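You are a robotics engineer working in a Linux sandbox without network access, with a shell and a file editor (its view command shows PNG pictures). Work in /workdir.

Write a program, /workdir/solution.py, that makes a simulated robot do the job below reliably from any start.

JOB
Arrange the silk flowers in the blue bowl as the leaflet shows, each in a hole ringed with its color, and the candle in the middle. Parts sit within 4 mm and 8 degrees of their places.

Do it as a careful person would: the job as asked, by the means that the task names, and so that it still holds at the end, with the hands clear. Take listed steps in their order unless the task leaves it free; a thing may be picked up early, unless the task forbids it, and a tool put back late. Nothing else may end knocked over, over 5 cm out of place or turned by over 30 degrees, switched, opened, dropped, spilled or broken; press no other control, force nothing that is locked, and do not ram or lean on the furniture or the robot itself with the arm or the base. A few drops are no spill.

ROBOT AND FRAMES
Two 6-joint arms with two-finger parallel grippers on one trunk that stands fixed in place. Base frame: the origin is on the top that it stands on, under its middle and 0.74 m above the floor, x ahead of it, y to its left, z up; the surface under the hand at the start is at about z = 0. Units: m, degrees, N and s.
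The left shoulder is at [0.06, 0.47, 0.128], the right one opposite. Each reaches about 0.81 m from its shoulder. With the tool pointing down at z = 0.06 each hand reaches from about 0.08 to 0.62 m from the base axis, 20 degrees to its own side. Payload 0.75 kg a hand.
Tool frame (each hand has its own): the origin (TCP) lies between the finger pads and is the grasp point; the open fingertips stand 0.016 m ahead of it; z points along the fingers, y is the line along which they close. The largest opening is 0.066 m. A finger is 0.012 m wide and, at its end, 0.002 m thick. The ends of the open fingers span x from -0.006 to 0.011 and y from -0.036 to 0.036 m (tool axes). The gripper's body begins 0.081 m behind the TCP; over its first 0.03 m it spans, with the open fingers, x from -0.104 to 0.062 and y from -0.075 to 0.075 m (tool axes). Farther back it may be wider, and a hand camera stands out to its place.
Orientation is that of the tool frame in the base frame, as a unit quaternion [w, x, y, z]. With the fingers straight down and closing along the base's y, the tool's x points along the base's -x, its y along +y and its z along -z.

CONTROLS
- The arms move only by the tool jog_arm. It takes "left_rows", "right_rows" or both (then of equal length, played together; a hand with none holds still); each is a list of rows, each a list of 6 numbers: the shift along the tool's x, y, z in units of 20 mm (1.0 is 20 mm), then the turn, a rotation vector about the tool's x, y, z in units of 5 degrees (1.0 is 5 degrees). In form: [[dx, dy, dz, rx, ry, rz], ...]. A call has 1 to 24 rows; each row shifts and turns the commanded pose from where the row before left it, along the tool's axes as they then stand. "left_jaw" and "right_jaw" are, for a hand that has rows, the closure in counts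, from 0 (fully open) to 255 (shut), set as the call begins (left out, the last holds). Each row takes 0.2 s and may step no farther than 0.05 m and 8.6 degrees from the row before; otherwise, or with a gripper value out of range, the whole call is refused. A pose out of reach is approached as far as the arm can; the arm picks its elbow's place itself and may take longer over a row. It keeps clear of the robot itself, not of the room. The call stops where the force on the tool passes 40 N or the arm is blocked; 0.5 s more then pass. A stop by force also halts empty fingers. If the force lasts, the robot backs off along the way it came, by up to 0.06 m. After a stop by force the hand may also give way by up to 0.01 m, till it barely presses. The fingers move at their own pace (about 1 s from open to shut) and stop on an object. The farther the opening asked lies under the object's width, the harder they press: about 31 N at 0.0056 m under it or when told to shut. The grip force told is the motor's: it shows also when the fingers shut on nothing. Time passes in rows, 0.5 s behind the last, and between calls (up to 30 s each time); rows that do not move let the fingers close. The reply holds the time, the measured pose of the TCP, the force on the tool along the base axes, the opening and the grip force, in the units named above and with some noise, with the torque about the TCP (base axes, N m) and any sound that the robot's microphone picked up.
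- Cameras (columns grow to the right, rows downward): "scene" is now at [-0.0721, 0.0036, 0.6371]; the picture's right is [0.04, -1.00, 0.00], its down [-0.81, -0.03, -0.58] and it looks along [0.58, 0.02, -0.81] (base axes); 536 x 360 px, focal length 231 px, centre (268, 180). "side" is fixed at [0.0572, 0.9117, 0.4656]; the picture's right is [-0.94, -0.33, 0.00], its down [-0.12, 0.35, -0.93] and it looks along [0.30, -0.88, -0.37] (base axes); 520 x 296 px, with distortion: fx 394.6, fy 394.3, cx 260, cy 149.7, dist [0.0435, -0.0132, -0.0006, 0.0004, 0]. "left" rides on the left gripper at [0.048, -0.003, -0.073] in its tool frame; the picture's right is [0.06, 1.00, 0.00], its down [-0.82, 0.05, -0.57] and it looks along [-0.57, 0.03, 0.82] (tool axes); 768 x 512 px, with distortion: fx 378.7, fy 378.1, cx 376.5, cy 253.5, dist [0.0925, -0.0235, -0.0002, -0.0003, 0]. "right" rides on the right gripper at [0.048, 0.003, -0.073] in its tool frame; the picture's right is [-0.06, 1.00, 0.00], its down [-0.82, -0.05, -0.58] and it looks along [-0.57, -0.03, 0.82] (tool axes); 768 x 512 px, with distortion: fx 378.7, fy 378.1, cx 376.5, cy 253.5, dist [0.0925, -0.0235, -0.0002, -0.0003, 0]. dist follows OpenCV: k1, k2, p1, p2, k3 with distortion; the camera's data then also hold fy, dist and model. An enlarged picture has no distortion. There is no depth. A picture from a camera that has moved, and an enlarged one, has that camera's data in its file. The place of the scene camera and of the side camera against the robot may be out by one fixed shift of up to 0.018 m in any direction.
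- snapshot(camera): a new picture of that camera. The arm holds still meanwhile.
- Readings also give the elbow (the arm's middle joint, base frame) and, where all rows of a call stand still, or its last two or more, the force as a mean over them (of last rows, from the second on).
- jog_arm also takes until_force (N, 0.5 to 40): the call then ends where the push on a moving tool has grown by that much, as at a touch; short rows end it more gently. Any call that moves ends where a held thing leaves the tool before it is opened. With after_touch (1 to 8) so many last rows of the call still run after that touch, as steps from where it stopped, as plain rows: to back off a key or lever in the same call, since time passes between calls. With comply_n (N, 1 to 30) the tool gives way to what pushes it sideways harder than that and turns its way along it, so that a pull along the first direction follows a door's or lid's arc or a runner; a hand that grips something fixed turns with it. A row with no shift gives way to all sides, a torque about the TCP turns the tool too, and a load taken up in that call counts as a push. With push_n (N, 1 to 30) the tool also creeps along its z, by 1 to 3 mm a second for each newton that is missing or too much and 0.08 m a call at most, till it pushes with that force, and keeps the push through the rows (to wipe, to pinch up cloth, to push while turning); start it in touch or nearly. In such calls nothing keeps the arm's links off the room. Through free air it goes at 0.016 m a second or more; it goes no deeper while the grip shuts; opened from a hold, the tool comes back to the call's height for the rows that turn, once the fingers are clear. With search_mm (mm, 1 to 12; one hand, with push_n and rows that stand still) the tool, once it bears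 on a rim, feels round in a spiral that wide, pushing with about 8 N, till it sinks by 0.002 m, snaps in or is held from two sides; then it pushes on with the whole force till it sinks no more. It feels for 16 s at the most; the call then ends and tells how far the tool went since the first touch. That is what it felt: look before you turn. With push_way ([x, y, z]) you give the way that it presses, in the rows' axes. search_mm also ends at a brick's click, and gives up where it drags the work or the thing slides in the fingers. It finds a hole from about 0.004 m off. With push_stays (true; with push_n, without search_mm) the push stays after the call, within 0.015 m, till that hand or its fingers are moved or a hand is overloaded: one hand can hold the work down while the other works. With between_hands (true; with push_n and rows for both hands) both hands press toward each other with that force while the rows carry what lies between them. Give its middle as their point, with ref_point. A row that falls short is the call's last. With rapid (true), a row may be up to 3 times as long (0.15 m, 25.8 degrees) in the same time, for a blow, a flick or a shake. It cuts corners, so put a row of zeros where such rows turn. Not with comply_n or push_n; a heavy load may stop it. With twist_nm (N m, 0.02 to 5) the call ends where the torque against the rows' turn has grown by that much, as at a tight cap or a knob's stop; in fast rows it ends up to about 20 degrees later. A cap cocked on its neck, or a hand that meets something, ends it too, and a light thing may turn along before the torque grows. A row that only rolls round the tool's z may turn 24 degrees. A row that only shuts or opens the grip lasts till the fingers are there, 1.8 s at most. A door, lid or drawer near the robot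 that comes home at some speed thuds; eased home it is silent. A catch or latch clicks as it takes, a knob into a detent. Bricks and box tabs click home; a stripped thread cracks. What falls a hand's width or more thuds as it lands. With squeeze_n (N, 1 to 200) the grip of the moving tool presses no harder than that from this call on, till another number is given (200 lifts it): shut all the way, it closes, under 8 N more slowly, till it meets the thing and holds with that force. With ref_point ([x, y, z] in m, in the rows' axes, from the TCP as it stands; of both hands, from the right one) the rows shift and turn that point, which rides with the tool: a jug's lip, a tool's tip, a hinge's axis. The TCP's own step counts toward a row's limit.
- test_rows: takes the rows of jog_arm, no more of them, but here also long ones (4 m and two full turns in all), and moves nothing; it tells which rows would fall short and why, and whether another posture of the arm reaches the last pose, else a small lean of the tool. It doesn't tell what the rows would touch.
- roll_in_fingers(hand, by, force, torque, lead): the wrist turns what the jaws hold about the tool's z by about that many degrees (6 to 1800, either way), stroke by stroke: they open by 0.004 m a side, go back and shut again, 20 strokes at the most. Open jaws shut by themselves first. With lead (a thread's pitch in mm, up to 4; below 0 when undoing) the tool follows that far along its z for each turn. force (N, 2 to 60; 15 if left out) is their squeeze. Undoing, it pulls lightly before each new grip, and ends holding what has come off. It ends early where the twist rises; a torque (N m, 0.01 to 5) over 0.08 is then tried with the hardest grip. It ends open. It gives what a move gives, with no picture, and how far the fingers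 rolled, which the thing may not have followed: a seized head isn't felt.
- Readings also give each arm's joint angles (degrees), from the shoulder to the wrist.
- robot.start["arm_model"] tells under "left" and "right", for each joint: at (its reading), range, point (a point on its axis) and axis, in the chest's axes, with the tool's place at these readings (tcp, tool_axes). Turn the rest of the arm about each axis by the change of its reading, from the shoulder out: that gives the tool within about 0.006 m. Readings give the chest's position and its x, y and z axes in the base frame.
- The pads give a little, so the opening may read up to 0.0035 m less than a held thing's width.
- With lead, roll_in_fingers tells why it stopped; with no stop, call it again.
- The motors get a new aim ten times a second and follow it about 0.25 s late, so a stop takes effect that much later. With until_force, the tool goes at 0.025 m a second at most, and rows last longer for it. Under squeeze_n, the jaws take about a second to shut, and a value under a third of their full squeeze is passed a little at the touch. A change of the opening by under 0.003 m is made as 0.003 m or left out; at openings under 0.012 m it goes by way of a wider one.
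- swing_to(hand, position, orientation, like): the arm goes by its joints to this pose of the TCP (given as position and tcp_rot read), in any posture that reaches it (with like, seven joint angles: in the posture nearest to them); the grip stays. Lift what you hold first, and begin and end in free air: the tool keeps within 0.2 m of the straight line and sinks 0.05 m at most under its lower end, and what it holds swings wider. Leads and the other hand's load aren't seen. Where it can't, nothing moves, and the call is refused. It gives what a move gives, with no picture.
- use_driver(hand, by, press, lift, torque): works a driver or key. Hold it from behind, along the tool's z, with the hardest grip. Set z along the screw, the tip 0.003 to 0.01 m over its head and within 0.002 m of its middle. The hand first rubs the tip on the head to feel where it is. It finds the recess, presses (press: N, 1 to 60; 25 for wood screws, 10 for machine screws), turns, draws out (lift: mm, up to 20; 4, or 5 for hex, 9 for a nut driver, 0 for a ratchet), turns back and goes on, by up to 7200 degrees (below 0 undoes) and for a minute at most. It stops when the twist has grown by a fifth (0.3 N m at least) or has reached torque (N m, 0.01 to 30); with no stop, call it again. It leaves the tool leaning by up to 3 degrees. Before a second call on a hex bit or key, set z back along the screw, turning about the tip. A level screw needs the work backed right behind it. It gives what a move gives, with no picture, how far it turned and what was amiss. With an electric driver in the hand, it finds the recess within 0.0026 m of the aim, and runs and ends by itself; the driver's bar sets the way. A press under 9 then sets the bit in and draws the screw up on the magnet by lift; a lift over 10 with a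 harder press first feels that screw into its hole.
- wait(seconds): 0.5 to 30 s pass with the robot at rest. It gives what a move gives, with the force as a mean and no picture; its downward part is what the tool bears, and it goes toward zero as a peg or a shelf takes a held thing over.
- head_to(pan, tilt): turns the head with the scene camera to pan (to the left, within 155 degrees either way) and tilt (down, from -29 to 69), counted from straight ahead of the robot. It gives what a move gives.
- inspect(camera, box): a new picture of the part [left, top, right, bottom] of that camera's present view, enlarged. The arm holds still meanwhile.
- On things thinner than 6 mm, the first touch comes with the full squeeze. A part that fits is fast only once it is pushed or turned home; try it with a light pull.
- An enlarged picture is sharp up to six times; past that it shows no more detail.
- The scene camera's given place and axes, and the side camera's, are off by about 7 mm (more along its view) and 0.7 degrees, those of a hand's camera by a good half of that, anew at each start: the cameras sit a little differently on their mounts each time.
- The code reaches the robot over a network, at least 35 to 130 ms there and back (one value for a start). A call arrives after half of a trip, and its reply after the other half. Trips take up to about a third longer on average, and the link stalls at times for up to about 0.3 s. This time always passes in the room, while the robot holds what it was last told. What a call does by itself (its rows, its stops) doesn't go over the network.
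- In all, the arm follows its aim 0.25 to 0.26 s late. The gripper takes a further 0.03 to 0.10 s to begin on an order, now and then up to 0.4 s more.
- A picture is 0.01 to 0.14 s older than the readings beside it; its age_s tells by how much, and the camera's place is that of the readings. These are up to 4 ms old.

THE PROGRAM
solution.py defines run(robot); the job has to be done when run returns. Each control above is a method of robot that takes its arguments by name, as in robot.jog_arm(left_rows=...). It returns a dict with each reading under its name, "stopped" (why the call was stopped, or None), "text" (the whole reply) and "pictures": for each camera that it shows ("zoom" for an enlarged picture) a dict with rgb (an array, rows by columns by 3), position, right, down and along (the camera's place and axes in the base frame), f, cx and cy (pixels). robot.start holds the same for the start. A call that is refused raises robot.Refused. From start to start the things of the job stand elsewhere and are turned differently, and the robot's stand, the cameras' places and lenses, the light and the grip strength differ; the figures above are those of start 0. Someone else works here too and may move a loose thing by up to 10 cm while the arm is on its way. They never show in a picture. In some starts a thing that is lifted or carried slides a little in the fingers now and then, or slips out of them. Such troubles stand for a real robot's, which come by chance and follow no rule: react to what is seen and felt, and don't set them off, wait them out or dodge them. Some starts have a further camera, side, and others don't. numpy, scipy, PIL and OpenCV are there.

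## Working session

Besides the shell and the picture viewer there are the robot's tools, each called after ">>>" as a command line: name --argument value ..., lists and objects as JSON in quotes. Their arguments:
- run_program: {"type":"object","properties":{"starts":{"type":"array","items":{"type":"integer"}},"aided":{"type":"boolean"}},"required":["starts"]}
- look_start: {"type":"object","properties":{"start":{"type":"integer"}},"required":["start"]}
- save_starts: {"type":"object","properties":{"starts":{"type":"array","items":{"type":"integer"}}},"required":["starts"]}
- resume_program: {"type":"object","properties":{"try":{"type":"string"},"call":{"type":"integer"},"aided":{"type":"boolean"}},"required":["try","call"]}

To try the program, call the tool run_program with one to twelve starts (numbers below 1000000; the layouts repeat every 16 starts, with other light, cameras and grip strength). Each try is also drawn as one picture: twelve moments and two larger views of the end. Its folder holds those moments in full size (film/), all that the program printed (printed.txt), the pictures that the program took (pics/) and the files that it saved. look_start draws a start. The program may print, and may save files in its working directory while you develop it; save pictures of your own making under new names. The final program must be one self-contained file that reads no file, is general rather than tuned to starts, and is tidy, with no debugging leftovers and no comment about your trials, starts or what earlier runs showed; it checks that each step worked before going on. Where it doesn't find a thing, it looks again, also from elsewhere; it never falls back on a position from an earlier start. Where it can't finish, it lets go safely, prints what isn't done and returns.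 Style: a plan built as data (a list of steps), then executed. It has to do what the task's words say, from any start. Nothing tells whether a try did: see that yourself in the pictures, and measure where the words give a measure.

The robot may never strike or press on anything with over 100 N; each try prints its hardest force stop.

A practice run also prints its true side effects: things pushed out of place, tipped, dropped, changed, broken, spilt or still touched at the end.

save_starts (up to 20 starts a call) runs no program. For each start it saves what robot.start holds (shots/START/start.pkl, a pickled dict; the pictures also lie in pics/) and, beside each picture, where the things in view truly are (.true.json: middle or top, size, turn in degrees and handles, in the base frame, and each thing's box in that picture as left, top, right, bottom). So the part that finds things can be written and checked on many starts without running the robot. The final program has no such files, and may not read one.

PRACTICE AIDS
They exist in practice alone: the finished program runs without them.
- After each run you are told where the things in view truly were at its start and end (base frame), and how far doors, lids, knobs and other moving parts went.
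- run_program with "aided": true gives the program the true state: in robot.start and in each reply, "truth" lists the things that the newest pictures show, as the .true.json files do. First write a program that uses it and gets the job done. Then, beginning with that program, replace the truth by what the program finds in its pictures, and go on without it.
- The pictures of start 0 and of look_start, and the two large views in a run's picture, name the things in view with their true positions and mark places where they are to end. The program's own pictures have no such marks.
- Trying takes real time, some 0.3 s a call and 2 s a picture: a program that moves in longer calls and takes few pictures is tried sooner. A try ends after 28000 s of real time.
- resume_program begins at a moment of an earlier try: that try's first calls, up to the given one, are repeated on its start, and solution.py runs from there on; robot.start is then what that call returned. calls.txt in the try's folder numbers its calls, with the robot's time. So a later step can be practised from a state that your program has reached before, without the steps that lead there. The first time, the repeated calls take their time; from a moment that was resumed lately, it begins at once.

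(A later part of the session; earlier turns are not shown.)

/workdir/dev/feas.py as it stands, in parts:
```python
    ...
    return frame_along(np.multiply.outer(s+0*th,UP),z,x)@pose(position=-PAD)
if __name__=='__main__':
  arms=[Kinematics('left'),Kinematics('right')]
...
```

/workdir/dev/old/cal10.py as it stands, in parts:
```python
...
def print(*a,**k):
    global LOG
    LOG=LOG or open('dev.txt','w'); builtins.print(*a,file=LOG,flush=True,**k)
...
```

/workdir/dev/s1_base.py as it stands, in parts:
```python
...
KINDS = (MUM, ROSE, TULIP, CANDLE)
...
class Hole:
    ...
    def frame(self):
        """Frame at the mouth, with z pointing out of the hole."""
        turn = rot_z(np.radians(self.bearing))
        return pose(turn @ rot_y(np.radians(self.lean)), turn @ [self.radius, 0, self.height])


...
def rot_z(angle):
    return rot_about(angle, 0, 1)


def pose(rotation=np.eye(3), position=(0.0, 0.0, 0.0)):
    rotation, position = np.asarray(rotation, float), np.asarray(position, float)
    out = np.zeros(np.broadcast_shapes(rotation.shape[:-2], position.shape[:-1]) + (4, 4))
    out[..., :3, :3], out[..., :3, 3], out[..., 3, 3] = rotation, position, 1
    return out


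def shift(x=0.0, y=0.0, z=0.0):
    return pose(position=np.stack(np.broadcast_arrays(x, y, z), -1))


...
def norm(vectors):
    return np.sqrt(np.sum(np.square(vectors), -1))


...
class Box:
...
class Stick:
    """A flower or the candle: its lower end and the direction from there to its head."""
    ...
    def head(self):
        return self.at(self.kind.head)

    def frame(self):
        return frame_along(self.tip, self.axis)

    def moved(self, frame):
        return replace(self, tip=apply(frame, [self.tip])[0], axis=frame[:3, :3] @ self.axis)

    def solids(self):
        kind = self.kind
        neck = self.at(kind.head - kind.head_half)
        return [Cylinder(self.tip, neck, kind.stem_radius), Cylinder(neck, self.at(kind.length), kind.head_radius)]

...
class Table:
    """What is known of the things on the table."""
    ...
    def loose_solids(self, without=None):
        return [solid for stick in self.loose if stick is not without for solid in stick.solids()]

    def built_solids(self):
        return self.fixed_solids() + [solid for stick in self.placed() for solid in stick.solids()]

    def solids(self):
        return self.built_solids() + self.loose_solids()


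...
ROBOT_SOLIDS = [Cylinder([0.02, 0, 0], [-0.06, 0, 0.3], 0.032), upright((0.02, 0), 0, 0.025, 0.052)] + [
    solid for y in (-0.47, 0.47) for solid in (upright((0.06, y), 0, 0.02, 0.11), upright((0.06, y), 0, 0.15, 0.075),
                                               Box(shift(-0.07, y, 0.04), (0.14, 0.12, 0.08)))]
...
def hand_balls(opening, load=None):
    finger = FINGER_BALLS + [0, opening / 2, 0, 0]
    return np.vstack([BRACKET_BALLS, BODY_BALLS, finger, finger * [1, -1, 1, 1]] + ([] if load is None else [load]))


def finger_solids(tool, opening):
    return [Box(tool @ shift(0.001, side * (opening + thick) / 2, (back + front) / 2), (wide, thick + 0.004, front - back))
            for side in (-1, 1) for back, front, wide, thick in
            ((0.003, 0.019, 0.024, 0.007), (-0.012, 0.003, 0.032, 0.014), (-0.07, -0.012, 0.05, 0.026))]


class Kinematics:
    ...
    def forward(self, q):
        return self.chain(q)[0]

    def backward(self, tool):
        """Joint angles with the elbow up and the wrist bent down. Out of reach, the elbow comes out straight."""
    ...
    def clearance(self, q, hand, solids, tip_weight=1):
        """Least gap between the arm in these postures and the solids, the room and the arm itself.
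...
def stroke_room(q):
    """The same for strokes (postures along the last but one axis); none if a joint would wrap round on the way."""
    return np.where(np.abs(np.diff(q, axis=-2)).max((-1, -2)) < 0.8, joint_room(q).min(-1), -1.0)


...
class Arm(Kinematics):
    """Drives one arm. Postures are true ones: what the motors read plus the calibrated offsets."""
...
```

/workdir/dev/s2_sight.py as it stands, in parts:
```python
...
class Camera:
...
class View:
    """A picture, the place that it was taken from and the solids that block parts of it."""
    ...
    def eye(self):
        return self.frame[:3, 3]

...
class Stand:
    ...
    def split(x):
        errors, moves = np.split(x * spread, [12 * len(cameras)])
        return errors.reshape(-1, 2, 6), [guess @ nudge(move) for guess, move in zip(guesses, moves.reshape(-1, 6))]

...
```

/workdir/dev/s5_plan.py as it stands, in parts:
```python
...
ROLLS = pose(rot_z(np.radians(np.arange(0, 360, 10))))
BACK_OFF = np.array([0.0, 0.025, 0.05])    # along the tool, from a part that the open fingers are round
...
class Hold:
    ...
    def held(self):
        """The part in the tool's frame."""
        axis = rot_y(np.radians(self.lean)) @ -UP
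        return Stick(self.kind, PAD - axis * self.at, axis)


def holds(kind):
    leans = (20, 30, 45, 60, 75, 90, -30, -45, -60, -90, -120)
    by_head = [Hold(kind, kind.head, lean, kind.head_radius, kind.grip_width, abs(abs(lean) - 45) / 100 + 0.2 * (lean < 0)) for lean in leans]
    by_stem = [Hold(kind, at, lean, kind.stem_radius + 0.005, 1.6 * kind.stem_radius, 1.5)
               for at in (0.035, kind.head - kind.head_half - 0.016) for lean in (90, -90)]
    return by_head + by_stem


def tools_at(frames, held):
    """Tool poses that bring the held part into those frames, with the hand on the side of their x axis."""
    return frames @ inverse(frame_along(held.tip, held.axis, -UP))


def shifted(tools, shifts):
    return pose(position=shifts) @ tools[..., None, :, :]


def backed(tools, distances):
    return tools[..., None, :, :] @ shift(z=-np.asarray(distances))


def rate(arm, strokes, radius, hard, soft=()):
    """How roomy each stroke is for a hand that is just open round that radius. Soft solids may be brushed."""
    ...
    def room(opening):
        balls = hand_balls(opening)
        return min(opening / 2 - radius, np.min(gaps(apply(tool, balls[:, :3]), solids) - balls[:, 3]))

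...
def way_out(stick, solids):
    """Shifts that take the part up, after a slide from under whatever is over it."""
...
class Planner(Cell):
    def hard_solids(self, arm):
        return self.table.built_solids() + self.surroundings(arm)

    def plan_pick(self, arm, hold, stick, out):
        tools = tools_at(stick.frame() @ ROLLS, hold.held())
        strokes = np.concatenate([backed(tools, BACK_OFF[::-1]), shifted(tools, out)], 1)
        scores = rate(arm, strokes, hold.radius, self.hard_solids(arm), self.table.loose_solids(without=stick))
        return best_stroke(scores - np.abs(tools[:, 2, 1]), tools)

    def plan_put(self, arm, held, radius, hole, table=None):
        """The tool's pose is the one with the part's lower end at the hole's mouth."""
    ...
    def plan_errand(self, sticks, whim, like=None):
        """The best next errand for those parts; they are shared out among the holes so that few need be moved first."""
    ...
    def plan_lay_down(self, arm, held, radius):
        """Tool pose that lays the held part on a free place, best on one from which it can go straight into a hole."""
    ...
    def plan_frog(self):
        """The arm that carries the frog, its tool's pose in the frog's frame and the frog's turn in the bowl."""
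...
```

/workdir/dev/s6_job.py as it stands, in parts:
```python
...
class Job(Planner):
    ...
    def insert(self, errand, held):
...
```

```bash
        leans = np.radians([0, 15, -15, 30, -30])
        grasps = (shift(z=0.017) @ ROLLS[:, None] @ pose(rot_y(np.pi + leans)) @ pose(position=-PAD)).reshape(-1, 4, 4)
        seats = pose(rot_z(turns), np.r_[self.table.bowl, SEATED_HEIGHT])
        without_frog, options = replace(self.table, frog=None), []
        for arm in self.arms:
            def rate_at(frog):
                strokes = np.concatenate([shifted(frog @ grasps, [0.09 * UP]), backed(frog @ grasps, BACK_OFF)], 1)
                return rate(arm, strokes, CUP_RADIUS + 0.004, without_frog.fixed_solids() + self.surroundings(arm), without_frog.loose_solids())

            scores = rate_at(self.table.frog) + [rate_at(seat) for seat in seats] + access[:, None] - 2 * np.tile(np.abs(leans), len(ROLLS))
            t, g = np.unravel_index(scores.argmax(), scores.shape)
            options.append((scores[t, g], arm, grasps[g], turns[t]))
        score, *choice = max(options, key=lambda option: option[0])
        log('  frog plan', access[:8].round(1), score, choice[0].name, choice[1][:3, 2], np.degrees(choice[2]))  #DEV
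        if np.isinf(score):
            raise Setback("no arm can carry the frog to the bowl")
        return choice
E
cat > s6_job.py <<'E'


# ---------------------------------------------------------------- the steps of the job

CUP_WIDTH = 0.0274    # opening that is read when the frog is held by its cup
FROG_BALLS = np.vstack([np.c_[circle(-0.015 * UP, 0.04), np.full(8, 0.02)], (0, 0, -0.012, 0.02)])


def load_of(frog):
    return np.c_[apply(frog, FROG_BALLS[:, :3]), FROG_BALLS[:, 3]]


class Job(Planner):
    def __init__(self, robot):
        super().__init__(robot)
        self.put_back = None    # lets go of what is held, safely
        self.way_back = None    # the arm that is in a tight place, and the postures that take it out
        self.whim = 0.0         # after a setback, choices are shaken up by this much

    # ------------------------------------------------------------ moves that all parts share

    def leave(self):
        if self.way_back:
            (arm, postures), self.way_back = self.way_back, None
            arm.play(postures, SLOW * 2)

    def reach_over(self, arm, tool, opening):
        """Brings the open hand before the pose in which it will close."""
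        arm.grip(opening)
        self.travel(arm, arm.backward(tool @ shift(z=-BACK_OFF[-1] - 0.01)))

    def close_on(self, arm, tool, width, name):
        postures = arm.backward(backed(tool, [0.05, 0.028, 0.0]))
        arm.settle(postures[:2], np.zeros(3), 0.002)
        self.way_back = arm, postures[:1]
        arm.move(postures[2:], SLOW)
        log('  at grasp', ((inverse(tool) @ arm.tool)[:3, 3] * 1000).round(1), arm.force)  #DEV
        opening = arm.opening
        arm.grip(0)
        log('  grip', arm.opening, width)  #DEV
        if abs(arm.opening - width) > 0.002 + 0.3 * width:
            arm.grip(opening)
            raise Setback(f"the fingers did not close on the {name}")

    def let_go(self, arm, opening):
        arm.grip(opening)
        arm.load = self.put_back = None
        self.way_back = arm, arm.backward(backed(arm.tool, BACK_OFF[1:]))
        self.leave()

    def lower_and_let_go(self, arm, tool, radius):
        postures = arm.backward(shifted(tool, np.outer([0.07, 0.035, 0.015, 0.0], UP)))
        self.travel(arm, postures[0])
        arm.settle(postures[1:3], np.zeros(3), 0.003)
        arm.play(postures[3:], SLOW)
        self.let_go(arm, min(FULL_OPENING, 2 * radius + 0.016))

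    def recover(self):
        """Gets the hands empty and clear."""
        self.leave()
        put_back, self.put_back = self.put_back, None
        for arm in self.arms:
            arm.send([STILL])
            if put_back and arm.load is not None and arm.opening > 0.003:
                put_back()
            arm.load = None
            self.park(arm)
            arm.grip(FULL_OPENING)

    def look_again(self):
        self.recover()
        self.whim += 0.15
        self.look_over()
        if len(self.stands) < 2 or not self.frog_stays():
            self.find_frog()
            if len(self.stands) >= 2:
                self.calibrate_on_frog(3)
        self.survey(4 if len(self.stands) >= 2 else 0, (40, 90))

    # ------------------------------------------------------------ getting ready

    def get_ready(self):
        for arm in self.arms:
            arm.grip(FULL_OPENING)
            arm.move([PARKED], FAST)
        self.look_over()
        self.find_frog()
        self.survey(0)

    def calibrate_first(self):
        self.calibrate_on_frog(6)
        self.look_over()

    def calibrate_again(self):
        self.calibrate_on_frog(5)
        self.look_over()
        self.survey(4)

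    # ------------------------------------------------------------ the frog

    def frog_by_hand(self, arm, guess, reach):
        """The frog as the arm's own camera finds it from where it is."""
        frog, agreeing = fit_frog([sight_rings(self.hand_view(arm), guess, reach, 14)], guess, LOOSE_SPREAD / (1, 1, 7, 5, 5, 1))
        log('  frog by hand', agreeing, ((frog - guess)[:3, 3] * 1000).round(1), angle_between(frog[:3, 2], UP).round(1))  #DEV
        if agreeing < 3:
            raise Setback("the frog is not where it should be")
        return frog

    def take_frog(self, arm, grasp):
        table = self.table
        self.reach_over(arm, table.frog @ grasp, 0.05)
        frog = self.frog_by_hand(arm, table.frog, 0.015)
        self.close_on(arm, frog @ grasp, CUP_WIDTH, "frog")
        tool = arm.tool
        table.frog, arm.load = None, load_of(inverse(tool) @ frog)
        self.way_back = None
        self.put_back = lambda: self.lower_and_let_go(arm, tool, CUP_RADIUS)
        arm.move(arm.backward(shifted(tool, [0.04 * UP, 0.09 * UP])), SLOW * 2)
        return inverse(tool) @ frog

    def seat_frog(self):
        table = self.table
        arm, grasp, turn = self.plan_frog()
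        views = self.two_views(arm, circle(np.r_[table.bowl, BOWL_HEIGHT], 0.06), (0.2, 0.28), (60, 90))
        recess, clarity = fit_recess(views, table.bowl)
        log('  recess', recess, clarity)  #DEV
        if clarity < 0.6:
            raise Setback("the bowl's recess is not to be seen")
        seat = pose(rot_z(turn), recess + UP * (SEATED_HEIGHT - BOWL_HEIGHT))
        held = self.take_frog(arm, grasp)

        def postures(*heights):
            return arm.backward(shifted(seat @ inverse(held), np.outer(heights, UP)))

        self.travel(arm, postures(0.085)[0])
        for _ in range(4):
            arm.settle(postures(0.065, 0.032), held[:3, 3] - FROG_HEIGHT * held[:3, 2], 0.0007)
            before, held = held, inverse(arm.tool) @ self.frog_by_hand(arm, arm.tool @ held, 0.008)
            if norm((held - before)[:2, 3]) < 0.0005 and angle_between(held[:3, 2], before[:3, 2]) < 1.5:
                break
        self.way_back = arm, postures(0.085)
        arm.move(postures(0.02, 0.01, -0.008), SLOW)
        proud = (arm.tool @ held - seat)[2, 3]
        log('  frog down', ((arm.tool @ held - seat)[:3, 3] * 1000).round(1), arm.force)  #DEV
        if proud > 0.02:
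            raise Setback("the frog does not go into the bowl")
        table.frog = seat
        self.let_go(arm, 0.05)
        table.frog = self.frog_by_hand(arm, seat, 0.008)
        if abs(table.frog[2, 3] - seat[2, 3]) > 0.004 or angle_between(table.frog[:3, 2], UP) > 4:
            raise Setback("the frog does not sit flat in the bowl")
        self.park(arm)

    # ------------------------------------------------------------ the flowers and the candle

    def next_errand(self, kind):
        """Chooses a part, looks at it from near by and plans for it as it is then found."""
        table = self.table
        sticks = [stick for stick in table.loose if stick.kind is kind]
        if not sticks:
            raise Setback(f"no loose {kind.name} is in sight")
        errand = self.plan_errand(kind, sticks, self.arms, self.whim)
        for _ in range(3):
            arm = errand.arm
            arm.grip(FULL_OPENING)
            stick = self.look_closely(arm, errand.stick)
            errand = self.plan_errand(kind, [stick], self.arms, self.whim, errand.hole, arm)
            if errand.arm is arm:
                break
        return errand

    def take(self, errand):
        arm, hold, stick, table = errand.arm, errand.hold, errand.stick, self.table
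        log('  errand', arm.name, 'lean', hold.lean, 'at', hold.at, 'hole', errand.hole and errand.hole.bearing, stick.head)  #DEV
        others = table.built_solids() + table.loose_solids(without=stick)
        self.reach_over(arm, errand.tool, best_opening(errand.tool, hold.radius, others))
        found, most = stick_evidence([self.hand_view(arm)], stick.kind, stick.tip, stick.axis).sum(0)
        log('  before grasp', found, most)  #DEV
        if found < 0.15 * most:
            raise Setback(f"the {stick.kind.name} has been moved")
        self.close_on(arm, errand.tool, hold.width, stick.kind.name)
        table.loose.remove(stick)
        held = hold.held()
        arm.load, self.way_back = held.balls(), None
        self.put_back = lambda: self.lay_down(arm, held, hold.radius)
        arm.move(arm.backward(shifted(errand.tool, way_out(stick, others))), SLOW * 2)
        if arm.opening < 0.5 * hold.width:
            raise Setback(f"the {stick.kind.name} did not stay in the fingers")
        return held

    def lay_down(self, arm, held, radius):
        tool = self.plan_lay_down(arm, held, radius)
        self.lower_and_let_go(arm, tool, radius)
        self.table.loose.append(held.moved(tool))

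    def push_in(self, arm, held, hole, tool, aside):
        """Tries the part in the hole, aiming that far aside. Tells whether it went home; if not, it is taken out again."""
        mouth = self.table.frog @ hole.frame()
        axis = mouth[:3, 2]

        def postures(*heights):
            return arm.backward(shifted(tool, np.outer(heights, axis) + mouth[:3, :2] @ aside))

        def depth():
            return -apply(inverse(mouth) @ arm.tool, [held.tip])[0, 2]

        self.travel(arm, postures(OVER_MOUTH)[0])
        arm.settle(postures(OVER_MOUTH, 0.006), held.tip, 0.0008)
        log_hover(self, arm, held, hole)  #DEV
        self.way_back = arm, postures(0, OVER_MOUTH)
        arm.move(postures(-0.012), SLOW)
        log('  probe', (apply(inverse(mouth) @ arm.tool, [held.tip])[0] * 1000).round(1), arm.force)  #DEV
        if depth() > 0.007:
            arm.move(postures(-0.02, -hole.depth - OVERTRAVEL), SLOW)
            log('  home', (apply(inverse(mouth) @ arm.tool, [held.tip])[0] * 1000).round(1), arm.force, arm.opening)  #DEV
            if depth() > hole.depth - 0.005:
                return True
        self.leave()
        return False

    def insert(self, errand, held):
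        arm, hold, table = errand.arm, errand.hold, self.table
        put = self.plan_put(arm, held, hold.radius, errand.hole)
        for aside in ((0, 0), (0, 0), (0.003, 0), (-0.0015, 0.0026), (-0.0015, -0.0026)):
            held = self.measure_held(arm, held, hold.at, arm.backward(put.tool))
            arm.load = held.balls()
            self.put_back = lambda: self.lay_down(arm, held, hold.radius)
            if not self.frog_stays():
                raise Setback("the bowl has been moved")
            hole, put = max(((hole, self.plan_put(arm, held, hold.radius, hole)) for hole in table.empty(held.kind)),
                            key=lambda pair: pair[1].score + 2 * (pair[0] is errand.hole))
            if np.isinf(put.score):
                raise Setback(f"the {held.kind.name} sits badly in the fingers")
            if self.push_in(arm, held, hole, put.tool, aside):
                opening = best_opening(arm.tool, hold.radius, table.solids())
                table.filled.append(hole)
                self.let_go(arm, opening)
                return hole
        raise Setback(f"the {held.kind.name} does not go into its hole")

    def set_part(self, kind):
        for _ in range(4):
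            errand = self.next_errand(kind)
            held = self.take(errand)
            if errand.hole:
                hole = self.insert(errand, held)
                log_seated(self, errand.arm, hole)  #DEV
                return
            self.put_back()
        raise Setback(f"the {kind.name} can't be brought to where it can go into a hole")

    def finish(self):
        self.recover()


@dataclass(frozen=True)
class Step:
    name: str
    action: callable
    arguments: tuple = ()


PLAN = [
    Step("look over the table", Job.get_ready),
    Step("calibrate on the frog", Job.calibrate_first),
    Step("put the frog into the bowl", Job.seat_frog),
    Step("calibrate on the frog in the bowl and find the flowers", Job.calibrate_again),
    *[Step(f"set {kind.name} {number}", Job.set_part, (kind,)) for kind in (MUM, ROSE, TULIP) for number in (1, 2, 3)],
    Step("set the candle", Job.set_part, (CANDLE,)),
    Step("take the hands away", Job.finish),
]
TRIES = 5


def run(robot):
    job = Job(robot)
    watch(job)  #DEV
    for number, step in enumerate(PLAN):
        for attempt in range(TRIES):
            try:
                log('STEP', step.name, attempt)  #DEV
                if attempt:
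                    job.look_again()
                step.action(job, *step.arguments)
                break
            except (Setback, robot.Refused) as trouble:
                log('SETBACK', trouble)  #DEV
                print(f"{step.name}: {trouble}")
        else:
            try:
                job.recover()
            finally:
                print("Not done:", "; ".join(step.name for step in PLAN[number:]))
                return
    print("The centerpiece is done.")
E
cat > s9_dev.py <<'E'


import pickle, time, builtins
np.set_printoptions(precision=4, suppress=True, linewidth=200)
LOG = open('dev.txt', 'w')
STATE = dict(calls=0, truth=[], t=0, pics=0)
def log(*a): builtins.print(f"[{STATE['calls']}]", *a, file=LOG, flush=True)
def watch(job):
    robot = job.robot
    class Spy:
        def __getattr__(self, name):
            f = getattr(robot, name)
            if name in ('start', 'Refused'): return f
            def g(**k):
                STATE['calls'] += 1
                r = f(**k)
                if r.get('pictures'): STATE['pics'] += 1
                if r.get('truth') and r.get('pictures'): STATE['truth'] = r['truth']
                if r.get('stopped'): log('STOPPED', r['stopped'])
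                for line in r['text'].split('\n'):
                    if 'sound' in line or 'heard' in line: log('SOUND', line[:150])
                return r
            return g
    spy = Spy()
    for x in [job, job.head, *job.arms, *job.cameras.values()]: x.robot = spy
def true_of(stick):
    c = stick.at(stick.kind.length / 2)
    ts = [t for t in STATE['truth'] if stick.kind.name.split()[-1] in t['name']]
    if not ts: return None
    t = min(ts, key=lambda t: norm(t['centre'] - c))
    return t, (c - t['centre']) * 1000, np.degrees(np.arccos(stick.axis[2])) - t['tilt']
def log_sticks(job, tag, sticks):
    for s in sticks:
        t = true_of(s)
        log('  ', tag, s.kind.name.split()[-1][:5], 'mid', s.at(s.kind.length / 2).round(3), 'axis', s.axis.round(2), 'fit', s.fit.round(2), 'score', round(s.score), *(('ERR', t[1].round(1), 'dtilt', round(t[2], 1)) if t and tag != 'survey' else ()))
def log_hover(job, arm, held, hole):
    if STATE['truth']:
        s = held.moved(arm.tool); job.head_view(corners(s.at(0.04), 0.06))
        log_sticks(job, 'hover', [s])
def log_seated(job, arm, hole):
    s = seated(hole, job.table.frog); v = job.hand_view(arm); t = true_of(s)
    if t: log('   seated ERR', (inverse(s.frame())[:3, :3] @ -t[1]).round(1), 'dtilt', round(t[2], 1))
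    pickle.dump(dict(rgb=cv2.imencode('.png', v.rgb)[1], frame=v.frame, focal=v.focal, centre=v.centre, bend=v.bend, tool=arm.tool, opening=arm.opening, frog=job.table.frog, hole=HOLES.index(hole), truth=t), open(f'seated{HOLES.index(hole)}.pkl', 'wb'))
E
cat > build.py <<'E'
import sys
parts=['s1_base.py','s2_sight.py','s3_find.py','s4_cell.py','s5_plan.py','s6_job.py']
src=''.join(open('/workdir/dev/'+p).read() for p in parts)
if 'final' in sys.argv: src=''.join(l for l in src.splitlines(True) if '#DEV' not in l)
else: src+=open('/workdir/dev/s9_dev.py').read()
compile(src,'solution.py','exec'); open('/workdir/solution.py','w').write(src); print(len(src.splitlines()),'lines')
E
python - <<'E'
s=open('/workdir/dev/s1_base.py').read()
s=s.replace("from scipy.optimize import least_squares\n","from scipy.optimize import least_squares, linear_sum_assignment\n")
open('/workdir/dev/s1_base.py','w').write(s)
s=open('/workdir/dev/s2_sight.py').read()
s=s.replace('''    def stretch(self, flat):''','''    def seen_from(self, frame):
        """Counts the camera's place in that frame from now on."""
        self.free_depth = self.free_depth
        self.frame = inverse(frame) @ self.frame
        return self

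    def stretch(self, flat):''')
open('/workdir/dev/s2_sight.py','w').write(s)
s=open('/workdir/dev/s3_find.py').read()
a=s.index('def candle_in_holders')
s=s[:a]+'''def standing_guess(views, kind, holders):
    """The likeliest place of a part that stands in one of the holders."""
    tips = np.vstack([apply(h.frame, np.stack(grid(np.arange(-h.half[0], h.half[0], 0.003), (-0.006, 0, 0.006), (0,)), -1))
                      for h in holders]) * (1, 1, 0) + 0.007 * UP
    return Stick(kind, tips[stick_evidence(views, kind, tips, UP + 0 * tips)[:, 0].sum(0).argmax()], UP)


def standing_score(kind, tips, axes):
    """Favours a part that stands upright in a holder."""
    return 5 - 0.05 * angle_between(axes, UP) ** 2 - ((tips[..., 2] - 0.007) / 0.003) ** 2


def find_sticks(views, kind, table, count, low=TABLE_LOW, high=TABLE_HIGH, hint=None):
    """Up to so many loose parts of that kind between the corners low and high, the surest first."""
    solids, found = table.fixed_solids() + ROBOT_SOLIDS, []

    def consider(guesses, prior):
        near = views_of(views, guesses[0].at(np.linspace(0, kind.length, 10)), 0.1)
        if near:
            stick = max((refine_stick(near, guess, prior) for guess in guesses), key=lambda s: s.score)
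            balls = stick.balls()
            support = np.minimum(balls[:, 2], gaps(balls[:, :3], solids)) - balls[:, 3]
            placed = any(norm(stick.head - other.head) < 0.02 for other in table.placed())
            if stick.plausible and support.min() < 0.012 and not placed:
                found.append(stick)

    if count and table.holders:
        consider([standing_guess(views, kind, table.holders)], standing_score)
    if count and not (found and kind is CANDLE):
        if hint:
            consider([hint], resting_score)
        tried = []
        for spot in head_spots(views, kind, solids, low, high)[:count + 5]:
            if all(norm(spot - other) > 0.02 for other in tried):
                before = len(found)
                consider(sticks_through(views, kind, spot), resting_score)
                tried += [stick.head for stick in found[before:]]
    kept = []
    for stick in sorted(found, key=lambda s: -s.score):
        if all(norm(stick.head - other.head) > 0.025 and norm(stick.tip - other.tip) > 0.008 for other in kept):
            kept.append(stick)
    return kept[:count]
'''
open('/workdir/dev/s3_find.py','w').write(s)
s=open('/workdir/dev/s5_plan.py').read()
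s=s.replace('''    def plan_errand(self, kind, sticks, arms, whim):
        """The best next errand for those parts; they are shared out among the holes so that few need be moved first."""
        holes, ways = self.table.empty(kind), [(arm, hold) for arm in arms for hold in holds(kind)]
''','''    def plan_errand(self, sticks, whim, like=None):
        """The best next errand for those parts; they are shared out among the holes so that few need be moved first."""
        kind = sticks[0].kind
        holes, ways = self.table.empty(kind), [(arm, hold) for arm in self.arms for hold in holds(kind)]
''')
s=s.replace('''        both = taking[:, None] + putting
''','''        if like:
            taking += [0.5 * (arm is like.arm) for arm, _ in ways]
            putting += [[0.5 * (hole is like.hole)] for hole in holes]
        both = taking[:, None] + putting
''')
open('/workdir/dev/s5_plan.py','w').write(s)
s=open('/workdir/dev/s6_job.py').read()
s=s.replace("self.plan_errand(kind, sticks, self.arms, self.whim)","self.plan_errand(sticks, self.whim)").replace("self.plan_errand(kind, [stick], self.arms, self.whim, errand.hole, arm)","self.plan_errand([stick], self.whim, errand)")
open('/workdir/dev/s6_job.py','w').write(s)
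E
sed -i 's/FLOWERS+(CANDLE,)/KINDS/' tsticks.py feas.py; sed -i 's/a.solids(q+a.offset)/a.solids(q+a.offset,o)/' load.py; python build.py; python -m pyflakes ../solution.py 2>&1 | head
```

```text
1844 lines
python3.13: No module named pyflakes
```

```bash
cd /workdir/dev; cat > load.py <<'E'
import os,pickle,time,json,sys; sys.path.insert(0,'/workdir/dev'); os.chdir('/workdir/dev')
PARTS=['s1_base.py','s2_sight.py','s3_find.py','s4_cell.py','s5_plan.py','s6_job.py']
exec(compile(''.join(open(p).read() for p in PARTS),'parts','exec'))
np.set_printoptions(precision=1,suppress=True,linewidth=190)
VERBOSE=False
def log(*a):
    if VERBOSE: print(*a)
def log_sticks(*a): pass
from sheet import sheet
class R: pass
def robot_of(s):
    r=R(); r.start=pickle.load(open(f'../shots/{s}/start.pkl','rb')); return r
def table_of(D):
    tb=Table()
    for t in D['truth']:
        p=np.array(t['centre']); n=t['name']
        if 'bowl' in n: tb.bowl=p[:2]
        elif 'frog' in n: tb.frog=pose(rot_z(np.radians(t['yaw'])),[*p[:2],0.03])
        elif 'holder' in n: tb.holders.append(Box(pose(rot_z(np.radians(t['yaw'])),p),t['size']))
        elif 'leaflet' in n: tb.leaflet=pose(rot_z(np.radians(t['yaw']+90)),[*p[:2],0])@shift(-0.0965)
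    return tb
def load(s,calibrated=True):
    D=pickle.load(open(f'../data/col{s}.pkl','rb')); r=robot_of(s)
    arms=[Arm(r,n) for n in ('left','right')]; cams={a.name:Camera(r,a.name,a) for a in arms}; cams['scene']=Camera(r,'scene')
    if calibrated:
        for a,o in zip(arms,D['offset']): a.offset=o
        for n,c in cams.items(): c.error=D['error'][n]
    V=[]
    for x in D['rec']:
        g=x['given']; v=View(cams[x['cam']],dict(rgb=cv2.imdecode(x['rgb'],1),right=g[:3,0],down=g[:3,1],along=g[:3,2],position=g[:3,3],f=x['focal'][0],fy=x['focal'][1],cx=x['centre'][0]+.5,cy=x['centre'][1]+.5,dist=x['bend']),[]); v.tag=x['tag']
        v.blockers=list(ROBOT_SOLIDS)
        for a,q,o in zip(arms,x['q'],x['opening']): v.blockers+=finger_solids(a.forward(q+a.offset),o) if a.name==x['cam'] else a.solids(q+a.offset,o)
        V.append(v)
    return D,V,table_of(D),cams
E
cat > tplan.py <<'E'
exec(open('/workdir/dev/load.py').read())
for s in map(int,sys.argv[1:]):
    D=pickle.load(open(f'../data/col{s}.pkl','rb')); job=Job(robot_of(s)); job.table=tb=table_of(D); t0=time.time()
    tb.loose=[Stick([k for k in KINDS if k.name==n][0],t,a) for n,t,a in pickle.load(open(f'../data/sticks{s}.pkl','rb'))]
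    arm,g,turn=job.plan_frog(); tb.frog=pose(rot_z(turn),[*tb.bowl,0.077]); line=f'{s} frog {arm.name[0]} {np.degrees(np.arccos(-g[2,2])):.0f} turn {np.degrees(turn):.0f} ({time.time()-t0:.0f}s)'
    for k in KINDS:
        line+=' | '
        for _ in range(7):
            st=[x for x in tb.loose if x.kind is k]
            if not st: break
            try:
                e=job.plan_errand(st,0); tb.loose.remove(e.stick); line+=f' {e.arm.name[0]}{e.hold.lean}'+('s' if e.hold.at<k.head else '')
                if e.hole: line+=f'/{job.plan_put(e.arm,e.hold.held(),e.hold.radius,e.hole).score:.1f}'; tb.filled.append(e.hole)
                else: line+='>'; tb.loose.append(e.hold.held().moved(job.plan_lay_down(e.arm,e.hold.held(),e.hold.radius)))
            except Setback as x: line+=f' !!{x} {[x.head.round(2).tolist() for x in st]}'; break
    print(line,f'{time.time()-t0:.0f}s',flush=True)
E
(python tplan.py 0 1 2 3 4 5 6 7 > /tmp/p0.txt 2>&1 &) ; python tplan.py 8 9 10 11 12 13 14 15 > /tmp/p1.txt 2>&1; sleep 8; cat /tmp/p0.txt /tmp/p1.txt
```

```text
0 frog l 0 turn 105 (3s) |  l-45/4.0 l90/4.0 l-90s> l45/4.0 |  l60/4.0 r60/4.0 !!no hand can get at a red rose [[0.26, -0.1, 0.03]] |  l-45/4.0 r75/4.0 r-120> l-45/4.0 |  l45/4.0 9s
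1 frog l 0 turn 15 (2s) |  l45/4.0 l45/4.0 r60/4.0 |  r45/4.0 l-45/4.0 l-60/4.0 |  r45/4.0 l75/4.0 r-60/4.0 |  l45/4.0 7s
2 frog l 0 turn 15 (3s) |  l45/4.0 l45/4.0 r-90/4.0 |  r60/4.0 r-60/4.0 r90> l45/4.0 |  r45/4.0 r75/4.0 r-120> l45/4.0 |  l45/4.0 10s
3 frog l 0 turn 30 (3s) |  l45/4.0 r45/4.0 l45/4.0 |  r45/4.0 r60/4.0 r90> l-45/4.0 |  r45/4.0 r75/4.0 l75/4.0 |  l45/4.0 9s
4 frog l 0 turn 15 (3s) |  l45/4.0 l75/4.0 r-45/4.0 |  r-60/4.0 r60/4.0 l75/3.4 |  r75/4.0 l75/4.0 r75/4.0 |  l45/4.0 8s
5 frog l 0 turn 0 (2s) |  r45/4.0 l-90s> l45/4.0 |  l75/4.0 r75/3.7 r90s> r45/4.0 |  r60/4.0 !!no hand can get at a yellow tulip [[0.29, -0.47, 0.01], [0.26, 0.01, 0.01]] |  l45/4.0 8s
6 frog l 0 turn 75 (3s) |  l60/4.0 r-60/4.0 l30/4.0 |  r45/4.0 r45/3.6 !!no hand can get at a red rose [[0.56, -0.07, 0.02]] |  r45/4.0 r-90/3.1 l90/4.0 |  l45/4.0 8s
7 frog l 0 turn 15 (3s) |  l45/4.0 r-60/4.0 l60/4.0 |  r45/4.0 r60/4.0 l30/4.0 |  r45/4.0 !!no hand can get at a yellow tulip [[0.45, -0.41, 0.01], [0.29, -0.56, 0.01]] |  l45/4.0 8s
8 frog l 0 turn 0 (3s) |  l45/4.0 l45/4.0 r45/4.0 |  r45/3.6 l60/4.0 r-60/4.0 |  l60/4.0 r90/2.9 l-120> l45/4.0 |  l45/4.0 9s
9 frog l 0 turn 90 (2s) |  l75/4.0 r-60/4.0 l45/4.0 |  r45/4.0 l-90> l45/4.0 r-90> l45/4.0 |  r60/4.0 !!no hand can get at a yellow tulip [[0.54, 0.06, 0.02]] |  l45/4.0 8s
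10 frog l 15 turn 0 (2s) |  l45/4.0 r60/4.0 l75/4.0 |  r60/4.0 r45/4.0 l45/4.0 |  r60/4.0 r60/4.0 l-30/4.0 |  l45/4.0 8s
11 frog l 0 turn 15 (2s) |  l45/4.0 l60/4.0 l75/4.0 |  r45/4.0 l60/4.0 r45/4.0 |  r60/4.0 r60/4.0 !!no hand can get at a yellow tulip [[0.21, -0.28, 0.01]] |  l45/4.0 8s
12 frog l 15 turn 165 (3s) |  l60/4.0 r-60/4.0 l45/4.0 |  r45/4.0 r45/3.6 r-60/4.0 |  r45/4.0 r60/4.0 !!no hand can get at a yellow tulip [[0.32, -0.12, 0.02]] |  l45/4.0 8s
13 frog l 0 turn 105 (3s) |  l45/4.0 l45/4.0 r60/4.0 |  l45/4.0 l45/4.0 r-90s> !!there is no place to lay the red rose down [[0.32, -0.11, 0.02]] |  r60/4.0 r75/4.0 r-90s> l45/4.0 |  l45/4.0 9s
14 frog l 0 turn 105 (3s) |  l45/4.0 l45/4.0 r-90s> l45/4.0 |  r60/4.0 r90> r45/4.0 l-120> l45/4.0 |  r60/4.0 l60/4.0 r90/3.5 |  l45/4.0 10s
15 frog l 0 turn 0 (3s) |  r75/4.0 l60/4.0 l45/4.0 |  l-45/4.0 l45/4.0 l-90s> l45/4.0 |  r60/4.0 r75/3.8 r75> l-60/4.0 |  l45/4.0 9s
```

```bash
cd /workdir/dev; python - <<'E'
s=open('s5_plan.py').read()
s=s.replace('''        scores = rate(arm, strokes, hold.radius, self.hard_solids(arm), self.table.loose_solids(without=stick))
''','''        sunk = max(0, stick.kind.head_radius + 0.001 - stick.head[2])    # it can't be: the table is that much lower there
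        scores = rate(arm, shift(z=sunk) @ strokes, hold.radius, self.hard_solids(arm), self.table.loose_solids(without=stick))
''')
open('s5_plan.py','w').write(s)
E
cat > tdiag.py <<'E'
exec(open('/workdir/dev/load.py').read())
def diag(job,stick):
    tb=job.table; out=way_out(stick,tb.built_solids()+tb.loose_solids(without=stick)); print(stick.kind.name,'tip',stick.tip.round(3).tolist(),'head',stick.head.round(3).tolist(),'out',out[0].round(3).tolist())
    for arm in job.arms:
        line=''
        for hold in holds(stick.kind):
            tools=tools_at(stick.frame()@ROLLS,hold.held()); st=np.concatenate([backed(tools,BACK_OFF[::-1]),shifted(tools,out)],1); q=arm.backward(st); room=stroke_room(q); hand=hand_balls(2*hold.radius+0.003)
            f=lambda so:arm.clearance(q,hand,so,4).min(-1)*1000
            t,h,s=f([]),f(job.hard_solids(arm)),f(tb.loose_solids(without=stick)); i=np.argmax(np.minimum(np.minimum(room,h),s+8)); line+=f' [{hold.lean}{"s" if hold.cost>1 else ""} r{room[i]:.0f} t{t[i]:.0f} h{h[i]:.0f} s{s[i]:.0f}]'
        print(arm.name[0],line)
if __name__=='__main__':
  for a in sys.argv[1:]:
    s,x,y=a.split(','); s=int(s)
    D=pickle.load(open(f'../data/col{s}.pkl','rb')); job=Job(robot_of(s)); job.table=tb=table_of(D); tb.frog=pose(np.eye(3),[*tb.bowl,0.077])
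    tb.loose=[Stick([k for k in KINDS if k.name==n][0],t,a) for n,t,a in pickle.load(open(f'../data/sticks{s}.pkl','rb'))]
    st=min(tb.loose,key=lambda k:norm(k.head[:2]-[float(x),float(y)])); tb.loose=[k for k in tb.loose if KINDS.index(k.kind)>=KINDS.index(st.kind)]; print('==',s); diag(job,st)
E
python tdiag.py 0,0.26,-0.1 5,0.26,0.01 6,0.56,-0.07 9,0.54,0.06 12,0.32,-0.12
```

```text
== 0
red rose tip [0.274, -0.001, -0.003] head [0.259, -0.099, 0.026] out [0.0, 0.0, 0.0]
l  [20 r-1 t-18 h-18 s-18] [30 r-17 t16 h8 s11] [45 r-17 t14 h3 s14] [60 r-17 t22 h-2 s22] [75 r12 t-1 h-3 s-1] [90 r22 t-1 h-3 s-1] [-30 r-17 t-3 h-3 s-3] [-45 r-1 t-11 h-11 s-11] [-60 r-1 t-3 h-3 s-3] [-90 r8 t1 h-2 s1] [-120 r-0 t3 h-4 s3] [90s r29 t-27 h-27 s-27] [-90s r27 t-25 h-25 s-25] [90s r26 t-1 h-3 s-1] [-90s r-1 t1 h-2 s1]
r  [20 r3 t1 h-9 s-11] [30 r1 t3 h-2 s-13] [45 r14 t0 h-3 s0] [60 r8 t-0 h-3 s-0] [75 r3 t-1 h-3 s-1] [90 r-1 t-1 h-3 s-1] [-30 r1 t-0 h-3 s-12] [-45 r15 t-2 h-3 s-2] [-60 r28 t-1 h-3 s-1] [-90 r34 t1 h-2 s1] [-120 r2 t3 h-4 s3] [90s r2 t-27 h-27 s-27] [-90s r20 t-25 h-25 s-25] [90s r-1 t-1 h-3 s-1] [-90s r31 t1 h-2 s1]
== 5
yellow tulip tip [0.355, -0.116, 0.0] head [0.262, 0.011, 0.012] out [0.0, 0.0, 0.0]
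l  [20 r-8 t-42 h-42 s-42] [30 r3 t-18 h-18 s-18] [45 r-3 t1 h1 s1] [60 r9 t-4 h-4 s-4] [75 r2 t-5 h-5 s-5] [90 r-0 t-6 h-6 s-6] [-30 r2 t1 h1 s1] [-45 r-3 t-5 h-5 s-5] [-60 r14 t-7 h-7 s-7] [-90 r26 t-5 h-5 s-5] [-120 r-17 t-5 h-5 s-5] [90s r-17 t-38 h-38 s-38] [-90s r-17 t-38 h-38 s-38] [90s r-1 t-17 h-17 s-17] [-90s r18 t-16 h-16 s-16]
r  [20 r-25 t-33 h-33 s-33] [30 r-17 t-18 h-18 s-18] [45 r-17 t1 h1 s1] [60 r1 t-4 h-4 s-4] [75 r20 t-5 h-5 s-5] [90 r27 t-6 h-6 s-6] [-30 r-17 t1 h1 s1] [-45 r-12 t-15 h-15 s-15] [-60 r3 t-7 h-7 s-7] [-90 r27 t-5 h-5 s-5] [-120 r31 t-2 h-2 s-2] [90s r35 t-43 h-43 s-43] [-90s r35 t-42 h-42 s-42] [90s r30 t-17 h-17 s-17] [-90s r30 t-16 h-16 s-16]
== 6
red rose tip [0.533, 0.028, 0.005] head [0.561, -0.07, 0.021] out [0.0, 0.0, 0.0]
l  [20 r-1 t-19 h-19 s-19] [30 r-17 t-5 h-5 s-5] [45 r-17 t-10 h-10 s-10] [60 r-17 t-16 h-17 s-16] [75 r-17 t-14 h-14 s-20] [90 r-17 t-15 h-15 s-15] [-30 r-17 t-15 h-15 s-15] [-45 r-1 t-12 h-12 s-12] [-60 r-17 t-16 h-17 s-16] [-90 r-17 t-13 h-13 s-15] [-120 r4 t0 h-4 s0] [90s r-17 t-16 h-16 s-18] [-90s r-17 t-17 h-17 s-17] [90s r-17 t-14 h-14 s-14] [-90s r-1 t-13 h-13 s-13]
r  [20 r10 t-26 h-26 s-27] [30 r15 t-6 h-11 s-21] [45 r19 t-2 h-4 s-14] [60 r16 t7 h-4 s4] [75 r20 t-5 h-5 s-5] [90 r15 t-6 h-6 s-6] [-30 r15 t-11 h-12 s-21] [-45 r19 t-6 h-6 s-12] [-60 r16 t4 h-5 s4] [-90 r14 t-5 h-5 s-5] [-120 r-17 t10 h-6 s-11] [90s r-1 t-27 h-27 s-27] [-90s r14 t-25 h-25 s-25] [90s r4 t-4 h-4 s-4] [-90s r2 t-3 h-3 s-3]
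== 9
yellow tulip tip [0.51, 0.219, 0.004] head [0.537, 0.064, 0.019] out [0.0, 0.0, 0.0]
l  [20 r-23 t-29 h-39 s-29] [30 r-17 t-10 h-30 s-10] [45 r-17 t-17 h-24 s-17] [60 r-17 t-16 h-19 s-16] [75 r-17 t-8 h-8 s-8] [90 r6 t1 h-6 s1] [-30 r-22 t9 h-23 s9] [-45 r-17 t-23 h-23 s-23] [-60 r-17 t-19 h-19 s-19] [-90 r9 t2 h-7 s2] [-120 r19 t25 h12 s25] [90s r24 t-25 h-25 s-25] [-90s r24 t-24 h-24 s-24] [90s r11 t2 h2 s2] [-90s r14 t3 h3 s3]
r  [20 r-17 t-25 h-25 s-25] [30 r6 t-9 h-9 s-9] [45 r6 t-2 h-2 s-2] [60 r-17 t-5 h-5 s-5] [75 r-17 t-9 h-9 s-9] [90 r-23 t-8 h-10 s-8] [-30 r3 t-2 h-2 s-2] [-45 r6 t-7 h-7 s-7] [-60 r-17 t-10 h-10 s-10] [-90 r-27 t-18 h-28 s-18] [-120 r-28 t-26 h-34 s-26] [90s r-21 t-23 h-25 s-23] [-90s r-18 t-16 h-36 s-16] [90s r-22 t-11 h-15 s-11] [-90s r-17 t-26 h-26 s-26]
== 12
yellow tulip tip [0.469, -0.071, 0.004] head [0.319, -0.118, 0.017] out [0.01, -0.023, 0.002]
l  [20 r-17 t-36 h-40 s-36] [30 r-17 t-11 h-33 s-11] [45 r-17 t-5 h-26 s-5] [60 r-17 t-1 h-24 s-1] [75 r-17 t-6 h-26 s-6] [90 r12 t-15 h-24 s-15] [-30 r-17 t10 h-33 s10] [-45 r-17 t7 h-26 s7] [-60 r-17 t-3 h-23 s-3] [-90 r-17 t-7 h-22 s-7] [-120 r-17 t-10 h-14 s-10] [90s r-32 t-19 h-22 s-19] [-90s r-32 t-18 h-18 s-18] [90s r7 t-12 h-15 s-12] [-90s r6 t-11 h-11 s-11]
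r  [20 r25 t-32 h-32 s-32] [30 r16 t-13 h-30 s-13] [45 r-1 t-9 h-24 s-9] [60 r3 t-19 h-21 s-19] [75 r-1 t-14 h-17 s-14] [90 r-3 t-6 h-16 s-6] [-30 r-11 t0 h-25 s0] [-45 r-1 t-14 h-22 s-14] [-60 r-6 t-16 h-20 s-16] [-90 r36 t-14 h-15 s-14] [-120 r20 t-2 h-9 s-2] [90s r13 t-26 h-26 s-26] [-90s r17 t-26 h-26 s-26] [90s r8 t-3 h-3 s-3] [-90s r33 t4 h-2 s4]
```

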